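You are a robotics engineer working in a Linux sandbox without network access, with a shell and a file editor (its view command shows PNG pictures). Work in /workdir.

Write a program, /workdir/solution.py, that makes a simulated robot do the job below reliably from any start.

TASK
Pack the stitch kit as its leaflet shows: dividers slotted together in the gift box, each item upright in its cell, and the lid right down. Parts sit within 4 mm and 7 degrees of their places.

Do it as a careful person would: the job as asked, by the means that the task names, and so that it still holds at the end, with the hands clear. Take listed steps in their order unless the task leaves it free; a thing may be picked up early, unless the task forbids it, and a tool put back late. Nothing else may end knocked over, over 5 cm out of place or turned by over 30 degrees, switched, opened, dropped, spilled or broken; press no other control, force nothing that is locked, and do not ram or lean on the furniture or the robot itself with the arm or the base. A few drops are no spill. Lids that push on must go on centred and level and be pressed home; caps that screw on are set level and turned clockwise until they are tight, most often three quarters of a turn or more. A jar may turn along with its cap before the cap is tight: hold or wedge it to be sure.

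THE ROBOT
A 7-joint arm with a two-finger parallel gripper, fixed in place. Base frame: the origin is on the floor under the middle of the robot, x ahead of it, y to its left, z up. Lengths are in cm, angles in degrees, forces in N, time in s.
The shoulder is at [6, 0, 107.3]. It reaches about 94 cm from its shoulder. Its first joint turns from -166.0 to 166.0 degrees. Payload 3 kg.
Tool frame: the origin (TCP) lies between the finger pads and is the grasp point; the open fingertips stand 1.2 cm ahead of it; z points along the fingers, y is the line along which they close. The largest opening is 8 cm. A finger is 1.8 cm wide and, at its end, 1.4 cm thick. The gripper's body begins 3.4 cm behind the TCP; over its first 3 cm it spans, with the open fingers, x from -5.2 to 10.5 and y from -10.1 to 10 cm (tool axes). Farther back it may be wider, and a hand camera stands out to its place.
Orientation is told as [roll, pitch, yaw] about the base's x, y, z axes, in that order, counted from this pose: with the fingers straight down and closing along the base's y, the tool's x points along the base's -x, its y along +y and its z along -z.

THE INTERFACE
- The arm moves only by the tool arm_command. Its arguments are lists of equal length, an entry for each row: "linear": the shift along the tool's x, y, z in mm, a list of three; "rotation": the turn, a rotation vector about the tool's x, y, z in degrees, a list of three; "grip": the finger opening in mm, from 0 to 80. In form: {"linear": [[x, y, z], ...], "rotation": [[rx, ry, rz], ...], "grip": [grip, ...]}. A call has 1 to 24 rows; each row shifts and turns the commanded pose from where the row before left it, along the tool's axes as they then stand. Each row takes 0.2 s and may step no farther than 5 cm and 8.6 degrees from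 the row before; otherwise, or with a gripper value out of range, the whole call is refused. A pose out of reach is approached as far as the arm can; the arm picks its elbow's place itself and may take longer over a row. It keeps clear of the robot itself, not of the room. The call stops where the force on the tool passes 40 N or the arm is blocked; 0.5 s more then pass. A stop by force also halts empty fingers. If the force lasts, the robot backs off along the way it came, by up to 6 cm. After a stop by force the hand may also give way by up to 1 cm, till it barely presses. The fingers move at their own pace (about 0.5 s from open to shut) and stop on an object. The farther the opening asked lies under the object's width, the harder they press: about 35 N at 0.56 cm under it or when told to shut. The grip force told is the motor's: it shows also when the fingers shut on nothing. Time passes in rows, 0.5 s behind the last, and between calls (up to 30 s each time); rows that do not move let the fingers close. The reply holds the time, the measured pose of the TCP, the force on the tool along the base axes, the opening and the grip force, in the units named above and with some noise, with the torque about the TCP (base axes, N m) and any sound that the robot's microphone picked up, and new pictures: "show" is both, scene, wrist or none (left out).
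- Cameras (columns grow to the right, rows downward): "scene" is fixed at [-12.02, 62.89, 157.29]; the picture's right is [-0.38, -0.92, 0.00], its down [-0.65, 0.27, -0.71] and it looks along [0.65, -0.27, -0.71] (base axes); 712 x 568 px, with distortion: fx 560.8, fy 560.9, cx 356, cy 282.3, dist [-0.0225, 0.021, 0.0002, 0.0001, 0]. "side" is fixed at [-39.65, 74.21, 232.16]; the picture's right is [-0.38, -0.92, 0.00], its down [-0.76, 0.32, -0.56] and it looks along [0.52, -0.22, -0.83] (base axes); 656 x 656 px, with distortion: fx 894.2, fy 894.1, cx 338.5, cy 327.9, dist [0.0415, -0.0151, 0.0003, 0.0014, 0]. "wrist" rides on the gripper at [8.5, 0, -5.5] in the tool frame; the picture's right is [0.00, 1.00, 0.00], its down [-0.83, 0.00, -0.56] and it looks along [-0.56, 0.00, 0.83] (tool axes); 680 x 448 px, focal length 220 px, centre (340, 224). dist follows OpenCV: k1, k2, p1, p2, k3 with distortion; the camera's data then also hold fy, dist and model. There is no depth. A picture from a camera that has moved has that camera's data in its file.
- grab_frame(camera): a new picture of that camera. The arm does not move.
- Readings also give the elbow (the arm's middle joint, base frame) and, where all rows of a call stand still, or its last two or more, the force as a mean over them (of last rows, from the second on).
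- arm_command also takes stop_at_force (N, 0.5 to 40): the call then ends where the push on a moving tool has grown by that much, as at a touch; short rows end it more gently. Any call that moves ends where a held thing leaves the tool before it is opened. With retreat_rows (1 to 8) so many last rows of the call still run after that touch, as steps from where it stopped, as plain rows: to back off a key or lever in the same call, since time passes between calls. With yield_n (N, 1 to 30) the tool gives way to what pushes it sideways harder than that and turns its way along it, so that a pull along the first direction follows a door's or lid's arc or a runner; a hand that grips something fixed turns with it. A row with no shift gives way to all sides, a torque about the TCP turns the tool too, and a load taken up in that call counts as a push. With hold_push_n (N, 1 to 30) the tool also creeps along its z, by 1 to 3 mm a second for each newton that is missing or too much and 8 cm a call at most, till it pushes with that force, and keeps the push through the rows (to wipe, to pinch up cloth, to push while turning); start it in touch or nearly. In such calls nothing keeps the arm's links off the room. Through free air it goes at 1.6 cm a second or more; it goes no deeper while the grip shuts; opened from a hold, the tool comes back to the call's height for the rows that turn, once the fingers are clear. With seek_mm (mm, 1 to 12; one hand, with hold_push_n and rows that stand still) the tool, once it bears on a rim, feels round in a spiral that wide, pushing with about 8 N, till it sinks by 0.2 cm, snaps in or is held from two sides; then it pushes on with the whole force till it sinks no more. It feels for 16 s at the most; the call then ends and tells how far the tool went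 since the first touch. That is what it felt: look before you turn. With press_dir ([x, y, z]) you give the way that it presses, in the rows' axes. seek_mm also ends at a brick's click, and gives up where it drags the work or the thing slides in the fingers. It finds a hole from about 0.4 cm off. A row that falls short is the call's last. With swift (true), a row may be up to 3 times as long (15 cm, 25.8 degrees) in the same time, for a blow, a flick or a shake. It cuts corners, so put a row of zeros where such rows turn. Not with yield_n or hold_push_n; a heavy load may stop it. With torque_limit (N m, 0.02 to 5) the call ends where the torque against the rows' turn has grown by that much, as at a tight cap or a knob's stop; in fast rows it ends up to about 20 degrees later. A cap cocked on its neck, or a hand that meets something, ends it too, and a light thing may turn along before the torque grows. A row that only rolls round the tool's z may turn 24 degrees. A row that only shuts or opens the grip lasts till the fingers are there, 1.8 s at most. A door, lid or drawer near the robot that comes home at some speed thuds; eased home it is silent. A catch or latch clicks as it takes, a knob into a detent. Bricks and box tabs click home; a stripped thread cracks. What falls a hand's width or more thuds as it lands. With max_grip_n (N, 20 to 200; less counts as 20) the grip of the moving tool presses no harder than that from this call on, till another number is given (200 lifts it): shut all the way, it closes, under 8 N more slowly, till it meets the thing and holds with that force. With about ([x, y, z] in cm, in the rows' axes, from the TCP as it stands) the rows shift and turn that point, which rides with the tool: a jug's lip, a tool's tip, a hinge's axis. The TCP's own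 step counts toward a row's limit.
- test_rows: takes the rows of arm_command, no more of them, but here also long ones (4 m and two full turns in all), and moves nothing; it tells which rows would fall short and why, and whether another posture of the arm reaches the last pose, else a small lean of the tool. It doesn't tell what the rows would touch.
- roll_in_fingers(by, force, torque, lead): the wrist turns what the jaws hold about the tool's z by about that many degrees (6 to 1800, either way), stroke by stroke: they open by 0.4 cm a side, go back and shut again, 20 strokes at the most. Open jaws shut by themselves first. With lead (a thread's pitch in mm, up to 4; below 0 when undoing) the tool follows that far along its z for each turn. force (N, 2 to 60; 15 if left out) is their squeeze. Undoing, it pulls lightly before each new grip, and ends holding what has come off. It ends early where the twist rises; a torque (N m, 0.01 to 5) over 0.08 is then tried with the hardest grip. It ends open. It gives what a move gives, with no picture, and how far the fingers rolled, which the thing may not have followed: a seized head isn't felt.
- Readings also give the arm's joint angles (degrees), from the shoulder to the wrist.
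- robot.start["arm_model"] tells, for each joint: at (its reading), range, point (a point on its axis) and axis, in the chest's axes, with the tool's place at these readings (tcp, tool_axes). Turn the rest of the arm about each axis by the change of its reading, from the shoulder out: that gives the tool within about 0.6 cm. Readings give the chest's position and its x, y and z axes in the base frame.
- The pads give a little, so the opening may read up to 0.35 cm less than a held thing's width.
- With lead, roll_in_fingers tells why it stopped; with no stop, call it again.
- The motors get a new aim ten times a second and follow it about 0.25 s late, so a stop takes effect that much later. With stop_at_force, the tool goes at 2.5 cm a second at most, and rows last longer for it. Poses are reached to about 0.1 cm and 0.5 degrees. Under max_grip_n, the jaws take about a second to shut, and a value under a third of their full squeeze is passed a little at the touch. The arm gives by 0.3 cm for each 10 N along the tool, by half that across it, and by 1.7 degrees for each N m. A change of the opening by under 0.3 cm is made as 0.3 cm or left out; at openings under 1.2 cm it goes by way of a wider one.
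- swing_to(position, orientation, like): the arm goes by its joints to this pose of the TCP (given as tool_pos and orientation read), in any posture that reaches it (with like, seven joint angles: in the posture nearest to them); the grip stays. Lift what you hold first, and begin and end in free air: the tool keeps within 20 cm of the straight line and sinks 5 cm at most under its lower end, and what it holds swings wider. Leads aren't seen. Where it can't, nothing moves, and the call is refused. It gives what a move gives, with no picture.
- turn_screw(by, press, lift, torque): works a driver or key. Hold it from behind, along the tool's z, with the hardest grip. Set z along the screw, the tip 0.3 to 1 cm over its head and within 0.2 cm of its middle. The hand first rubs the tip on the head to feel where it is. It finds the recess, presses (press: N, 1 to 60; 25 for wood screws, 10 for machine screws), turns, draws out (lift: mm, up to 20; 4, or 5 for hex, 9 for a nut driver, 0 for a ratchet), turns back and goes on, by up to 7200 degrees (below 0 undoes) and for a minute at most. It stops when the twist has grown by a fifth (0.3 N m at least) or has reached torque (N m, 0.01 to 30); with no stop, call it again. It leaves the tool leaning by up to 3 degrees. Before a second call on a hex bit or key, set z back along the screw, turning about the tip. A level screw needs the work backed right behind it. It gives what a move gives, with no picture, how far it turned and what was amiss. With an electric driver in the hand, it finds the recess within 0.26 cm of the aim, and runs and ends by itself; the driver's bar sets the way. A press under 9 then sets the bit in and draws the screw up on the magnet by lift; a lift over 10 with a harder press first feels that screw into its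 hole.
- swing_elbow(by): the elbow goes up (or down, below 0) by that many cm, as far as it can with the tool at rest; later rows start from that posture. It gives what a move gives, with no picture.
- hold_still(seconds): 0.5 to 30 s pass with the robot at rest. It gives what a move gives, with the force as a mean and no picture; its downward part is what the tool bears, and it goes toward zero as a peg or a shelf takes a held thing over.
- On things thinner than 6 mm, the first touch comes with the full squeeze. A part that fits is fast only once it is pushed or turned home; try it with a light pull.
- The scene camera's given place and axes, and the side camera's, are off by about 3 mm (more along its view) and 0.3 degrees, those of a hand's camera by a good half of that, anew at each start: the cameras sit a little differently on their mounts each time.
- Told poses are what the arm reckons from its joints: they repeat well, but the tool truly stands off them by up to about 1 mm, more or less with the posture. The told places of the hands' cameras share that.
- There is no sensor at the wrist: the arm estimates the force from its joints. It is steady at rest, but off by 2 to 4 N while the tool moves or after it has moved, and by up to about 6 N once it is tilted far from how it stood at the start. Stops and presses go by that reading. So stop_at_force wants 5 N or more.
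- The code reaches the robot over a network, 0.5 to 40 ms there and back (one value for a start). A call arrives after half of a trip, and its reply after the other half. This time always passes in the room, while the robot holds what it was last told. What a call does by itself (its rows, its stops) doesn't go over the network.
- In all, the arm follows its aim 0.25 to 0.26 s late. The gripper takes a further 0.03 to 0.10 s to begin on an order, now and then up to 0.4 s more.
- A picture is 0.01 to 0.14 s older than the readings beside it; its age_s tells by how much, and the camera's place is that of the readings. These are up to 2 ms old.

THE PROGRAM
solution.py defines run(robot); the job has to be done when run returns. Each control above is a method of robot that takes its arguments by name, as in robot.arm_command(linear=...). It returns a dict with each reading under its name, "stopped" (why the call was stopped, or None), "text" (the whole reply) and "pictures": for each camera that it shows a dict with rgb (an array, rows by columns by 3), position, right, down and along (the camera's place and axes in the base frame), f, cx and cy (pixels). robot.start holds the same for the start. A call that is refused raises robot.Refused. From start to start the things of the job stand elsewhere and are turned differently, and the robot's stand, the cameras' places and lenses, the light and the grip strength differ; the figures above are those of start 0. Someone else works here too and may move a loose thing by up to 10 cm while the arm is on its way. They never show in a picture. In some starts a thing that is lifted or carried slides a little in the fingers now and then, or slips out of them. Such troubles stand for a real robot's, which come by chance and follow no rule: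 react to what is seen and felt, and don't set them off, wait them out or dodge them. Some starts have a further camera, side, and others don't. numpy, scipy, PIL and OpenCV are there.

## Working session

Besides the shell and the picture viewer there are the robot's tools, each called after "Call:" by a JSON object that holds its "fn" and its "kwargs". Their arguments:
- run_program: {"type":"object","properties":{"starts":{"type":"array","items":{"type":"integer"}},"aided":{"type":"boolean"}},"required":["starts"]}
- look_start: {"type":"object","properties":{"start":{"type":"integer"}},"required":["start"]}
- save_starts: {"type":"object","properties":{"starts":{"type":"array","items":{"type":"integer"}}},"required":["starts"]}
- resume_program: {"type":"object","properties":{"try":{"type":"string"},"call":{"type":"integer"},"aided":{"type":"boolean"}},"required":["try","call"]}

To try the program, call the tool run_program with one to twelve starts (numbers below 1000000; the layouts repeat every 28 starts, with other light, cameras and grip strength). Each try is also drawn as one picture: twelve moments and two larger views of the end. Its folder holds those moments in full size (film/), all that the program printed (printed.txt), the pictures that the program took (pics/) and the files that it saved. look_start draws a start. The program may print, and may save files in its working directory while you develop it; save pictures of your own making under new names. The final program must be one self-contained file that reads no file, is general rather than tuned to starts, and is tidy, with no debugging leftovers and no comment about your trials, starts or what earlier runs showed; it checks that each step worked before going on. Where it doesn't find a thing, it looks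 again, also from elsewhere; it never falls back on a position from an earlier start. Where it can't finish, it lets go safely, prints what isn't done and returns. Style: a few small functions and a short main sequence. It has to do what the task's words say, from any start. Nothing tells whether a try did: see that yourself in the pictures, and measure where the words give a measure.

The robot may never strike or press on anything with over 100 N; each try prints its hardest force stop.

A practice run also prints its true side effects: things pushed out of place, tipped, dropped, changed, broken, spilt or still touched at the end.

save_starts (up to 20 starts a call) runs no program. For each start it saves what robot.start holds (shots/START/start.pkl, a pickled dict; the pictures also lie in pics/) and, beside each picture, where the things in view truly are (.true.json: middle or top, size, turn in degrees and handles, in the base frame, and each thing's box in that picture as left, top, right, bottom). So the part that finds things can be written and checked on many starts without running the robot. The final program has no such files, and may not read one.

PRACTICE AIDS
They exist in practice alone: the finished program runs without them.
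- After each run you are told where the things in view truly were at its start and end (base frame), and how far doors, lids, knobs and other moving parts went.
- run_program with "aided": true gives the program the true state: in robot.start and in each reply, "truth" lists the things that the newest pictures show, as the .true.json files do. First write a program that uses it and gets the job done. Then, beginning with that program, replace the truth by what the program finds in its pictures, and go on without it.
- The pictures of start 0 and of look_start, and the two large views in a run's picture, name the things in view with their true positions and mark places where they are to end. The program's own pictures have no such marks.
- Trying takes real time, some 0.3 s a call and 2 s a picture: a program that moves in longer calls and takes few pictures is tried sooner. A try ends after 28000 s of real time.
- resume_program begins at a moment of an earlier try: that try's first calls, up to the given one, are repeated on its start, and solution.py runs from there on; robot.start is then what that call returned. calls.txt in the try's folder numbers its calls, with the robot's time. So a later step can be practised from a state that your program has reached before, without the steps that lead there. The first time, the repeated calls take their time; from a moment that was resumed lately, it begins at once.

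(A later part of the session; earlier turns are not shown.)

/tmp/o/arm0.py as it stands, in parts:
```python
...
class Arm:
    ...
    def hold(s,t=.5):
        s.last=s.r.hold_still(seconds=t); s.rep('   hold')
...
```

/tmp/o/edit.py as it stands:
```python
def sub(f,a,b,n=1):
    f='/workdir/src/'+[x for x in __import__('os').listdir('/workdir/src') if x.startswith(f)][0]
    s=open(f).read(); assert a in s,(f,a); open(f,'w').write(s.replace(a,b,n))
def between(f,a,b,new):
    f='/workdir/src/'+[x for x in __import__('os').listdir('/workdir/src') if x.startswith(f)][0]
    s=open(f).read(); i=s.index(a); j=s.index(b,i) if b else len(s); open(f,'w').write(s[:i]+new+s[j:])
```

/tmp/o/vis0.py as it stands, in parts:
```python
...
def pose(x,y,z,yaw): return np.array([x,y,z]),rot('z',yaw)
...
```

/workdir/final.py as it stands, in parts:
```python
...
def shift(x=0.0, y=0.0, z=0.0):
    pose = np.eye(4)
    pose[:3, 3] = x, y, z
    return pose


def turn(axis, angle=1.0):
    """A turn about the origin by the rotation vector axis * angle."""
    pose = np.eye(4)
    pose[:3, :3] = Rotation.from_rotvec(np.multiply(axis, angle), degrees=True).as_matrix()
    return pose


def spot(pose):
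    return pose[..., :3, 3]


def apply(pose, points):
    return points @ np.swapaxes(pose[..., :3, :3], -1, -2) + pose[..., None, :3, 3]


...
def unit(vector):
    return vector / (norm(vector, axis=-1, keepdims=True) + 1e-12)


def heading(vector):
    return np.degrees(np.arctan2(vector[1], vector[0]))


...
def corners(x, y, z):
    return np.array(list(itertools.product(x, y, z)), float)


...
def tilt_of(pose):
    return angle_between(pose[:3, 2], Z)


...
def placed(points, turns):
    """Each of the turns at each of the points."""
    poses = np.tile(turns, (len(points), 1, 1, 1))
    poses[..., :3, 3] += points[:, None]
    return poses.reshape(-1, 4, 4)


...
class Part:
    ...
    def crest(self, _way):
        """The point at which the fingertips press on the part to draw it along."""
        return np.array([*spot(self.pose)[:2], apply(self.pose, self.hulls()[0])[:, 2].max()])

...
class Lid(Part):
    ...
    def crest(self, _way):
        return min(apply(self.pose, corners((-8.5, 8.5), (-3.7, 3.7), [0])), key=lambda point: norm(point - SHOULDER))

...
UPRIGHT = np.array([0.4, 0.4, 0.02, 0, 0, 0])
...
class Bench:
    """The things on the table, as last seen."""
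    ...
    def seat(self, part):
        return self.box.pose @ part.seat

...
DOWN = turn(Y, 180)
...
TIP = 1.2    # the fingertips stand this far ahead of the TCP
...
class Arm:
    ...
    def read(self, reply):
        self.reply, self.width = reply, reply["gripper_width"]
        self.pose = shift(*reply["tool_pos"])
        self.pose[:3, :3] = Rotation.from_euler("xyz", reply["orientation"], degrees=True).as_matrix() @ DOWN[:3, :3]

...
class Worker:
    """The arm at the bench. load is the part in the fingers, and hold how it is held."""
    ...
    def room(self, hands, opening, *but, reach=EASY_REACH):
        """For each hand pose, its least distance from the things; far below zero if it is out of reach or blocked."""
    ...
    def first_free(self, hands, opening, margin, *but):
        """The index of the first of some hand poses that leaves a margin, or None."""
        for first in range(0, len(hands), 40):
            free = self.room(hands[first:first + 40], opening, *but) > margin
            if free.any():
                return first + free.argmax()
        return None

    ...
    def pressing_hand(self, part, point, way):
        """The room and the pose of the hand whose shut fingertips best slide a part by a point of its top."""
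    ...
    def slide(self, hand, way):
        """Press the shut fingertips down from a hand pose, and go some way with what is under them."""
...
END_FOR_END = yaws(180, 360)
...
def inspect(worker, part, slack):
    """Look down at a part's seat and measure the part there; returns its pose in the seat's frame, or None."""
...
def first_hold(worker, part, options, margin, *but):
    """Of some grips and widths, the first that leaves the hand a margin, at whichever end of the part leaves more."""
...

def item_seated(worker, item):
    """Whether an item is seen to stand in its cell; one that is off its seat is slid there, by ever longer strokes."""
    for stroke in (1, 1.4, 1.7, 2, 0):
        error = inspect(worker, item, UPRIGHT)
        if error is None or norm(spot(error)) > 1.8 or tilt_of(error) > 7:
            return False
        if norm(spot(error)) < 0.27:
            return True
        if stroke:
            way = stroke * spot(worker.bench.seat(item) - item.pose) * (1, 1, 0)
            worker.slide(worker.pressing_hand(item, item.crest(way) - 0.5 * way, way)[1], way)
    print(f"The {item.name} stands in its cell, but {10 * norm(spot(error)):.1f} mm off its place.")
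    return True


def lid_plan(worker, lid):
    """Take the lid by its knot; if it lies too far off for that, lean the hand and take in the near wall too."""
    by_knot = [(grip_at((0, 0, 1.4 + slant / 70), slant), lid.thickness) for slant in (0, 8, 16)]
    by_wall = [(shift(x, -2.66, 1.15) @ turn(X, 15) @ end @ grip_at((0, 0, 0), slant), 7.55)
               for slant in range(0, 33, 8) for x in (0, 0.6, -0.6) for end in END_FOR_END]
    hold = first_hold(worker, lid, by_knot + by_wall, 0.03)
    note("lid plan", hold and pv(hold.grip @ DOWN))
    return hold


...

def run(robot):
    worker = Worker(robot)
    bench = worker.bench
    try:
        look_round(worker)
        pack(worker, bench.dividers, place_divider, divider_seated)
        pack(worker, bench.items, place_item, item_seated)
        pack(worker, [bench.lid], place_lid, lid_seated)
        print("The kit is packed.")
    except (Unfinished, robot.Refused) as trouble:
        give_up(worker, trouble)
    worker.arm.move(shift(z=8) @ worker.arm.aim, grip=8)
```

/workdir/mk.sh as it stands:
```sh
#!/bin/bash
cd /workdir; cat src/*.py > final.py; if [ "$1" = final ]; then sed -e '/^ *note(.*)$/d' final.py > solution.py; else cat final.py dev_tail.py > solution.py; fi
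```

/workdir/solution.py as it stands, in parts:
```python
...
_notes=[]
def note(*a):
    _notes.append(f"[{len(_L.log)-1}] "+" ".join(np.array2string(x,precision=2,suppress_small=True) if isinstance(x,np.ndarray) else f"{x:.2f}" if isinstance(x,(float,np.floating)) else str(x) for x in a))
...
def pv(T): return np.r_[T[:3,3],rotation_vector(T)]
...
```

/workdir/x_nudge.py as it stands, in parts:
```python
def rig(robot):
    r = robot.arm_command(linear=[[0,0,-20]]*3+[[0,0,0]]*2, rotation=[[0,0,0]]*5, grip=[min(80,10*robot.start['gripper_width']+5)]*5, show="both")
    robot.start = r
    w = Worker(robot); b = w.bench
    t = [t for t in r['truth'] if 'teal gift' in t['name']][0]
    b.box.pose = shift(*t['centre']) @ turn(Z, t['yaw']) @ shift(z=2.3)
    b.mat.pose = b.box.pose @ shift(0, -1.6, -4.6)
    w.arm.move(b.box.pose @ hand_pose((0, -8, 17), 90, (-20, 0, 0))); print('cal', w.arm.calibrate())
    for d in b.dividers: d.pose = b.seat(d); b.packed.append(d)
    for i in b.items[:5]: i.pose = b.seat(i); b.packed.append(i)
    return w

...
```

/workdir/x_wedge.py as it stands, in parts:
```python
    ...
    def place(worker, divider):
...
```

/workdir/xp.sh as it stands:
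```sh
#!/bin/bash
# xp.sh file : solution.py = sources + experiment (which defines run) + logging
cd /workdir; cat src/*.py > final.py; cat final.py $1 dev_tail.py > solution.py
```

```bash
cd /workdir && cat edit.py && cat > e2.py <<'EOF'
from edit import *
sub('70', '''def item_seated(worker, item):''', '''def nudging_hand(worker, item, way):
    """The hand for sliding an item. Flat fingertips slip on a tall one, so they slope over its rear edge if they can."""
    edge = shift(*item.crest(way)) @ turn(Z, heading(way)) @ shift(-item.radius) @ turn(Y, -12)
    hands = edge @ placed(corners((0.4, 0.6, 0.75), (0, 0.8, -0.8), [TIP]), END_FOR_END @ DOWN)
    index = worker.first_free(hands, 0, 0.02, item) if item.half_height > 1.5 else None
    note("hook", item.name, index)
    return worker.pressing_hand(item, item.crest(way) - 0.5 * way, way)[1] if index is None else hands[index]


def item_seated(worker, item):''')
sub('70', '''worker.slide(worker.pressing_hand(item, item.crest(way) - 0.5 * way, way)[1], way)''', '''worker.slide(nudging_hand(worker, item, way), way)''')
sub('70', '''    hold = first_hold(worker, lid, by_knot + by_wall, 0.03)
    note("lid plan", hold and pv(hold.grip @ DOWN))
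    return hold
''', '''    return first_hold(worker, lid, by_knot + by_wall, 0.03)
''')
EOF
python3 e2.py && python3 - <<'EOF'
s=open('/workdir/x_nudge.py').read()
s=s[:s.index('def run(robot):')].replace('b.items[:5]','b.items')+'''def run(robot):
    w = rig(robot); b = w.bench; arm = w.arm
    for k, push in [(4,(.15,.35)),(0,(.5,0)),(9,(.5,-.4)),(8,(-.42,0)),(8,(.3,-.5)),(2,(-.45,.45)),(4,(-.55,0)),(0,(0,.8)),(9,(-.4,.5))]:
        item = b.items[k]; e0 = spot(inspect(w, item, UPRIGHT))
        way = b.box.pose[:3,:3] @ (*push, 0); w.slide(nudging_hand(w, item, way), way)
        n = len(_notes); ok = item_seated(w, item)
        print(item.name, push, ok, [l.split(item.name)[1][:24] for l in _notes[n:] if 'inspect' in l or 'hook' in l])
    print([(i.name, np.round(10*spot(inspect(w, i, UPRIGHT))[:2],1)) for i in b.items if i.name != 'pin tin'])
'''
open('/workdir/x_nudge4.py','w').write(s)
EOF
./xp.sh x_nudge4.py; python3 -c "
import solution as S, numpy as np
e=S.turn(S.Y,-12); print(S.apply(e,np.array([[-.5,0,0]])))"; awk 'length>120' final.py | cut -c1-80
```

```text
def sub(f,a,b,n=1):
    f='/workdir/src/'+[x for x in __import__('os').listdir('/workdir/src') if x.startswith(f)][0]
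    s=open(f).read(); assert a in s,(f,a); open(f,'w').write(s.replace(a,b,n))
def between(f,a,b,new):
    f='/workdir/src/'+[x for x in __import__('os').listdir('/workdir/src') if x.startswith(f)][0]
    s=open(f).read(); i=s.index(a); j=s.index(b,i) if b else len(s); open(f,'w').write(s[:i]+new+s[j:])
[[-0.4890738   0.         -0.10395585]]
        note("held", part.name, pv(inv(part.pose) @ pose), "SLID" if norm(rotati
    note("box", pv(bench.box.pose), "mat", pv(inv(bench.box.pose) @ bench.mat.po
    """The hand for sliding an item. Flat fingertips slip on a tall one, so they
```

Call:
{"fn": "resume_program", "kwargs": {"try": "044_start141", "call": 246, "aided": true}}

```text
start 141: the program ran to its end; ended at 1101 s after 184 calls; force stops 0; side effects: none; picture: runs/048_start141/film.png
truly, at the start (base frame, cm): teal gift box middle [49.1, 42.1, 77.2], turned -45.0 degrees; long divider middle [39.6, 32.5, 76.4], turned -45.0 degrees; short divider middle [55.2, 23.3, 76.4], turned 45.0 degrees; short divider middle [58.8, 19.7, 76.4], turned 45.0 degrees; short divider middle [62.5, 16.0, 76.4], turned 45.0 degrees; short divider middle [66.2, 12.3, 76.4], turned 45.0 degrees; red thread spool middle [20.8, 69.9, 76.8], turned -65.0 degrees; yellow thread spool middle [35.6, 30.9, 76.8], turned 26.0 degrees; green thread spool middle [15.6, 60.1, 76.8], turned -59.0 degrees; blue thread spool middle [46.1, 31.5, 76.8], turned -85.0 degrees; purple thread spool middle [21.4, 61.4, 76.8], turned 11.0 degrees; black thread spool middle [31.7, 54.5, 76.8], turned -54.0 degrees; pink bead pot middle [25.2, 73.0, 76.7], turned -85.0 degrees; brass thimble middle [27.4, 52.4, 76.0], turned 157.0 degrees; orange tape measure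 middle [29.0, 34.8, 75.4], turned 14.0 degrees; silver pin tin middle [36.5, 74.8, 75.7], turned 103.0 degrees
truly, at the end (base frame, cm): teal gift box middle [49.6, 42.5, 77.2], turned -46.0 degrees; long divider middle [49.7, 42.5, 76.8], turned -46.0 degrees; short divider middle [51.2, 41.0, 76.8], turned 44.0 degrees; short divider middle [54.2, 37.9, 76.8], turned 43.0 degrees; short divider middle [48.2, 44.0, 76.8], turned 44.0 degrees; short divider middle [45.2, 47.0, 76.8], turned 44.0 degrees; red thread spool middle [45.5, 50.8, 77.2], turned -95.0 degrees; yellow thread spool middle [48.7, 47.5, 77.2], turned 26.0 degrees; green thread spool middle [51.6, 44.4, 77.2], turned -89.0 degrees; blue thread spool middle [54.5, 41.2, 77.2], turned -85.0 degrees; purple thread spool middle [57.1, 37.9, 77.2], turned -18.0 degrees; black thread spool middle [53.7, 34.2, 77.2], turned -70.0 degrees; pink bead pot middle [41.6, 46.6, 77.1], turned -115.0 degrees; brass thimble middle [47.6, 40.6, 76.4], turned 128.0 degrees; orange tape measure middle [50.6, 37.4, 76.1], turned 17.0 degrees; silver pin tin middle [44.6, 43.6, 76.1], turned 73.0 degrees
cal True
red spool (0.15, 0.35) True [' 0.67 [ 0.35  0.45  0.  ', ' 12', ' 0.70 [ 0.15  0.26  0.  ', ' 2', ' 0.74 [-0.06 -0.07  0.  ']
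purple spool (0.5, 0) True [' 0.75 [ 0.45  0.14  0.  ', ' None', ' 0.74 [ 0.36  0.18  0.  ', ' None', ' 0.73 [ 0.29  0.11  0.  ', ' None', ' 0.74 [ 0.22  0.03  0.  ']
black spool (0.5, -0.4) True [' 0.71 [ 0.55 -0.33  0.03', ' None', ' 0.72 [ 0.55 -0.33  0.03', ' None', ' 0.74 [ 0.45 -0.33  0.03', ' None', ' 0.71 [ 0.2  -0.06  0.  ']
bead pot (-0.42, 0) True [' 0.66 [-0.44  0.1  -0.  ', ' None', ' 0.69 [-0.11  0.1   0.01']
bead pot (0.3, -0.5) True [' 0.72 [ 0.09 -0.12  0.  ']
green spool (-0.45, 0.45) True [' 0.67 [-0.38  0.63  0.02', ' 5', ' 0.73 [-0.08  0.27  0.  ', ' 1', ' 0.75 [-0.01  0.04  0.  ']
red spool (-0.55, 0) True [' 0.73 [-0.35  0.1   0.  ', ' None', ' 0.71 [-0.27  0.12  0.  ', ' None', ' 0.74 [-0.23  0.12  0.  ']
The purple spool stands in its cell, but 5.6 mm off its place.
purple spool (0, 0.8) True [' 0.74 [ 0.25  0.92  0.  ', ' None', ' 0.73 [ 0.22  0.84  0.  ', ' None', ' 0.69 [ 0.2   0.77  0.  ', ' None', ' 0.69 [ 0.18  0.75  0.  ', ' 12', ' 0.78 [-0.14 -0.55  0.  ']
black spool (-0.4, 0.5) True [' 0.69 [ 0.16 -0.06  0.  ']
[('purple spool', array([-1.5, -5.5])), ('blue spool', array([ 0. , -0.9])), ('green spool', array([-0.1,  0.3])), ('yellow spool', array([0., 1.])), ('red spool', array([-2.2,  1.3])), ('tape measure', array([ 0.5, -0.3])), ('thimble', array([-0.3, -0.8])), ('bead pot', array([ 0.9, -1.2])), ('black spool', array([ 1.6, -0.6])), ('white tin', array([ 1.4, -1.5]))]
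```

```bash
cd /workdir && cat > e3.py <<'EOF'
from edit import *
between('70', 'def nudging_hand(', 'def lid_plan(', '''def hooking_hand(worker, item, way):
    """A hand whose shut fingertips slope over the rear edge of an item's top; None if the walls leave no room."""
    offsets = corners((0, 0.45, -0.45, 0.7, -0.7), (0, 0.9, -0.9, 1.2, -1.2), [TIP])
    offsets = offsets[np.argsort(np.abs(offsets[:, :2] / (0.9, 1.4)).max(1), kind="stable")]
    hands = turn(Z, heading(worker.bench.box.pose[:3, 1])) @ placed(offsets, END_FOR_END @ DOWN)
    for veer in (0, 20, -20, 40, -40):
        ahead = turn(Z, veer)[:3, :3] @ unit(way)
        edge = shift(*item.crest(way) - item.radius * ahead) @ turn(np.cross(ahead, Z), 12)
        index = worker.first_free(edge @ hands, 0, 0.05, item)
        if index is not None:
            note("hook", item.name, veer, index)
            return edge @ hands[index]
    return None


def nudge(worker, item, stretch):
    """Slide an item to its seat. Flat fingertips slip, so their stroke is stretched; a tall item is hooked instead."""
    way = spot(worker.bench.seat(item) - item.pose) * (1, 1, 0)
    hand = hooking_hand(worker, item, way) if item.half_height > 1.5 else None
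    if hand is None:
        way = stretch * way
        hand = worker.pressing_hand(item, item.crest(way) - 0.5 * way, way)[1]
    worker.slide(hand, way)


def item_seated(worker, item):
    """Whether an item is seen to stand in its cell; one that is off its seat is nudged there."""
    for stretch in (1, 1.4, 1.7, 2, 2, 0):
        error = inspect(worker, item, UPRIGHT)
        if error is None or norm(spot(error)) > 1.8 or tilt_of(error) > 7:
            return False
        if norm(spot(error)) < 0.27:
            return True
        if stretch:
            nudge(worker, item, stretch)
    print(f"The {item.name} stands in its cell, but {10 * norm(spot(error)):.1f} mm off its place.")
    return True


''')
EOF
python3 e3.py && python3 - <<'EOF'
s=open('/workdir/x_nudge4.py').read()
s=s.replace("w.slide(nudging_hand(w, item, way), way)","h = hooking_hand(w, item, way)\n        if h is None: print('no hook'); continue\n        w.slide(h, way)")
s=s.replace("[(4,(.15,.35)),(0,(.5,0)),(9,(.5,-.4)),(8,(-.42,0)),(8,(.3,-.5)),(2,(-.45,.45)),(4,(-.55,0)),(0,(0,.8)),(9,(-.4,.5))]","[(4,(.15,.35)),(0,(.6,0)),(9,(.6,-.4)),(8,(-.5,0)),(8,(.3,-.8)),(2,(-.45,.45)),(4,(-.65,0)),(0,(.2,1.1)),(9,(-.6,.7)),(4,(-.5,1.1)),(1,(0,-1.0))]")
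open('/workdir/x_nudge5.py','w').write(s)
EOF
./xp.sh x_nudge5.py; cat > t61.py <<'EOF'
import solution as S, numpy as np, time
from solution import *
S.note=lambda *a: L.append(a)
class R: pass
w=Worker.__new__(Worker); w.bench=b=Bench(); w.load=None; w.blocked=[]
for bx,by in ((49,42),(63,42.6),(63,28),(49,28)):
    b.box.pose=shift(bx,by,79.5)@turn(Z,-45); b.mat.pose=b.box.pose@shift(0,-1.6,-4.6)
    for p in b.dividers+b.items: p.pose=b.seat(p)
    n=0;none=[];t=time.time();V=[]
    for k in (0,2,4,8,9):
        it=b.items[k]
        for ex in (-.6,-.4,0,.4,.6):
            for ey in (-1.1,-.5,0,.5,1.1):
                ex_=np.clip(ex,it.radius-2,2-it.radius)
                if ex==ey==0: continue
                it.pose=b.seat(it)@shift(ex_,ey); L=[]; n+=1
                h=hooking_hand(w,it,spot(b.seat(it)-it.pose))
                if h is None: none.append((k,ex,ey))
                else: V.append(abs(L[0][2]))
        it.pose=b.seat(it)
    print(bx,by,n,len(none),none,np.bincount(np.array(V)//20),round((time.time()-t)/n,2))
EOF
export OMP_NUM_THREADS=1 OPENBLAS_NUM_THREADS=1; python3 t61.py; awk 'length>120' final.py | cut -c1-80
```

```text
49 42 120 0 [] [95 15 10] 0.04
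63 42.6 120 5 [(0, 0, 1.1), (0, 0.4, 0.5), (0, 0.4, 1.1), (0, 0.6, 0.5), (0, 0.6, 1.1)] [88 15 12] 0.03
63 28 120 0 [] [95 15 10] 0.03
49 28 120 0 [] [95 15 10] 0.04
        note("held", part.name, pv(inv(part.pose) @ pose), "SLID" if norm(rotati
    note("box", pv(bench.box.pose), "mat", pv(inv(bench.box.pose) @ bench.mat.po
```

Call:
{"fn": "resume_program", "kwargs": {"try": "044_start141", "call": 246, "aided": true}}

```text
start 141: the program ran to its end; ended at 1035 s after 190 calls; force stops 0; side effects: none; picture: runs/049_start141/film.png
truly, at the start (base frame, cm): teal gift box middle [49.1, 42.1, 77.2], turned -45.0 degrees; long divider middle [39.6, 32.5, 76.4], turned -45.0 degrees; short divider middle [55.2, 23.3, 76.4], turned 45.0 degrees; short divider middle [58.8, 19.7, 76.4], turned 45.0 degrees; short divider middle [62.5, 16.0, 76.4], turned 45.0 degrees; short divider middle [66.2, 12.3, 76.4], turned 45.0 degrees; red thread spool middle [20.8, 69.9, 76.8], turned -65.0 degrees; yellow thread spool middle [35.6, 30.9, 76.8], turned 26.0 degrees; green thread spool middle [15.6, 60.1, 76.8], turned -59.0 degrees; blue thread spool middle [46.1, 31.5, 76.8], turned -85.0 degrees; purple thread spool middle [21.4, 61.4, 76.8], turned 11.0 degrees; black thread spool middle [31.7, 54.5, 76.8], turned -54.0 degrees; pink bead pot middle [25.2, 73.0, 76.7], turned -85.0 degrees; brass thimble middle [27.4, 52.4, 76.0], turned 157.0 degrees; orange tape measure middle [29.0, 34.8, 75.4], turned 14.0 degrees; silver pin tin middle [36.5, 74.8, 75.7], turned 103.0 degrees
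truly, at the end (base frame, cm): teal gift box middle [49.7, 42.5, 77.2], turned -46.0 degrees; long divider middle [49.7, 42.5, 76.8], turned -46.0 degrees; short divider middle [51.2, 41.0, 76.8], turned 44.0 degrees; short divider middle [54.2, 37.9, 76.8], turned 44.0 degrees; short divider middle [48.3, 44.0, 76.8], turned 44.0 degrees; short divider middle [45.3, 47.1, 76.8], turned 44.0 degrees; red thread spool middle [45.7, 50.8, 77.2], turned -94.0 degrees; yellow thread spool middle [48.7, 47.6, 77.2], turned 27.0 degrees; green thread spool middle [51.6, 44.4, 77.2], turned -88.0 degrees; blue thread spool middle [54.7, 41.4, 77.2], turned -84.0 degrees; purple thread spool middle [57.8, 38.4, 77.2], turned -18.0 degrees; black thread spool middle [53.7, 34.5, 77.2], turned -70.0 degrees; pink bead pot middle [41.8, 46.8, 77.1], turned -114.0 degrees; brass thimble middle [47.7, 40.6, 76.4], turned 128.0 degrees; orange tape measure middle [50.7, 37.5, 76.1], turned 17.0 degrees; white beeswax tin middle [44.7, 43.5, 77.8], turned 17.0 degrees
cal True
red spool (0.15, 0.35) True [' 0.70 [ 0.34  0.42  0.  ', ' 0 0', ' 0.73 [ 0.12  0.13  0.  ']
purple spool (0.6, 0) True [' 0.76 [ 0.54  0.05  0.  ', ' 40 30', ' 0.76 [ 0.16  0.11  0.  ']
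black spool (0.6, -0.4) True [' 0.73 [ 0.59 -0.21  0.  ', ' -20 30', ' 0.69 [ 0.26  0.17  0.  ', ' 0 26', ' 0.71 [ 0.23  0.16  0.  ', ' 0 14', ' 0.70 [ 0.17  0.11  0.  ']
bead pot (-0.5, 0) True [' 0.65 [-0.44  0.15  0.01', ' -20 32', ' 0.70 [-0.18  0.14  0.01']
bead pot (0.3, -0.8) True [' 0.76 [ 0.08 -0.49  0.01', ' 0 2', ' 0.69 [ 0.03  0.09  0.  ']
green spool (-0.45, 0.45) True [' 0.66 [-0.28  0.61  0.02', ' 0 4', ' 0.72 [-0.14  0.33  0.  ', ' 0 4', ' 0.76 [-0.02  0.03  0.  ']
red spool (-0.65, 0) True [' 0.71 [-0.38  0.23  0.  ', ' 0 32', ' 0.74 [-0.19  0.11  0.  ']
purple spool (0.2, 1.1) True [' 0.68 [ 0.31  1.22  0.01', ' -40 14', ' 0.74 [ 0.04  0.3   0.  ', ' 0 4', ' 0.73 [ 0.02  0.26  0.  ']
black spool (-0.6, 0.7) True [' 0.66 [-0.31  0.91  0.  ', ' 0 0', ' 0.72 [-0.03  0.14  0.  ']
red spool (-0.5, 1.1) True [' 0.69 [-0.59  1.15  0.03', ' 20 48', ' 0.72 [-0.1   0.26  0.  ', ' 0 16', ' 0.73 [-0.09  0.2   0.  ']
blue spool (0, -1.0) True [' 0.79 [ 0.01 -0.82  0.  ', ' 0 0', ' 0.77 [ 0.01  0.13  0.  ']
[('purple spool', array([0.1, 2.6])), ('blue spool', array([0.2, 1.2])), ('green spool', array([-0.2,  0.2])), ('yellow spool', array([0., 1.])), ('red spool', array([-0.9,  2. ])), ('tape measure', array([ 0.5, -0.2])), ('thimble', array([-0.5, -0.7])), ('bead pot', array([0.2, 0.9])), ('black spool', array([-0.2,  1.3])), ('white tin', array([ 1.4, -1.2]))]
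```

```bash
cd /workdir && ./mk.sh final && python3 -c "import solution" && grep -c "note(\|pv(" solution.py; awk 'length>120' solution.py | wc -l; diff old/final_044.py solution.py; cp solution.py old/final_050.py; cp -r src old/src_050; python3 -m pyflakes solution.py 2>&1 | head
```

```text
0
0
1549a1550,1573
> def hooking_hand(worker, item, way):
>     """A hand whose shut fingertips slope over the rear edge of an item's top; None if the walls leave no room."""
>     offsets = corners((0, 0.45, -0.45, 0.7, -0.7), (0, 0.9, -0.9, 1.2, -1.2), [TIP])
>     offsets = offsets[np.argsort(np.abs(offsets[:, :2] / (0.9, 1.4)).max(1), kind="stable")]
>     hands = turn(Z, heading(worker.bench.box.pose[:3, 1])) @ placed(offsets, END_FOR_END @ DOWN)
>     for veer in (0, 20, -20, 40, -40):
>         ahead = turn(Z, veer)[:3, :3] @ unit(way)
>         edge = shift(*item.crest(way) - item.radius * ahead) @ turn(np.cross(ahead, Z), 12)
>         index = worker.first_free(edge @ hands, 0, 0.05, item)
>         if index is not None:
>             return edge @ hands[index]
>     return None
> 
> 
> def nudge(worker, item, stretch):
>     """Slide an item to its seat. Flat fingertips slip, so their stroke is stretched; a tall item is hooked instead."""
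>     way = spot(worker.bench.seat(item) - item.pose) * (1, 1, 0)
>     hand = hooking_hand(worker, item, way) if item.half_height > 1.5 else None
>     if hand is None:
>         way = stretch * way
>         hand = worker.pressing_hand(item, item.crest(way) - 0.5 * way, way)[1]
>     worker.slide(hand, way)
> 
> 
1551,1552c1575,1576
<     """Whether an item is seen to stand in its cell; one that is off its seat is slid there, by ever longer strokes."""
<     for stroke in (1, 1.4, 1.7, 2, 0):
---
>     """Whether an item is seen to stand in its cell; one that is off its seat is nudged there."""
>     for stretch in (1, 1.4, 1.7, 2, 2, 0):
1558,1560c1582,1583
<         if stroke:
<             way = stroke * spot(worker.bench.seat(item) - item.pose) * (1, 1, 0)
<             worker.slide(worker.pressing_hand(item, item.crest(way) - 0.5 * way, way)[1], way)
---
>         if stretch:
>             nudge(worker, item, stretch)
1570,1571c1593
<     hold = first_hold(worker, lid, by_knot + by_wall, 0.03)
<     return hold
---
>     return first_hold(worker, lid, by_knot + by_wall, 0.03)
python3.13: No module named pyflakes
```

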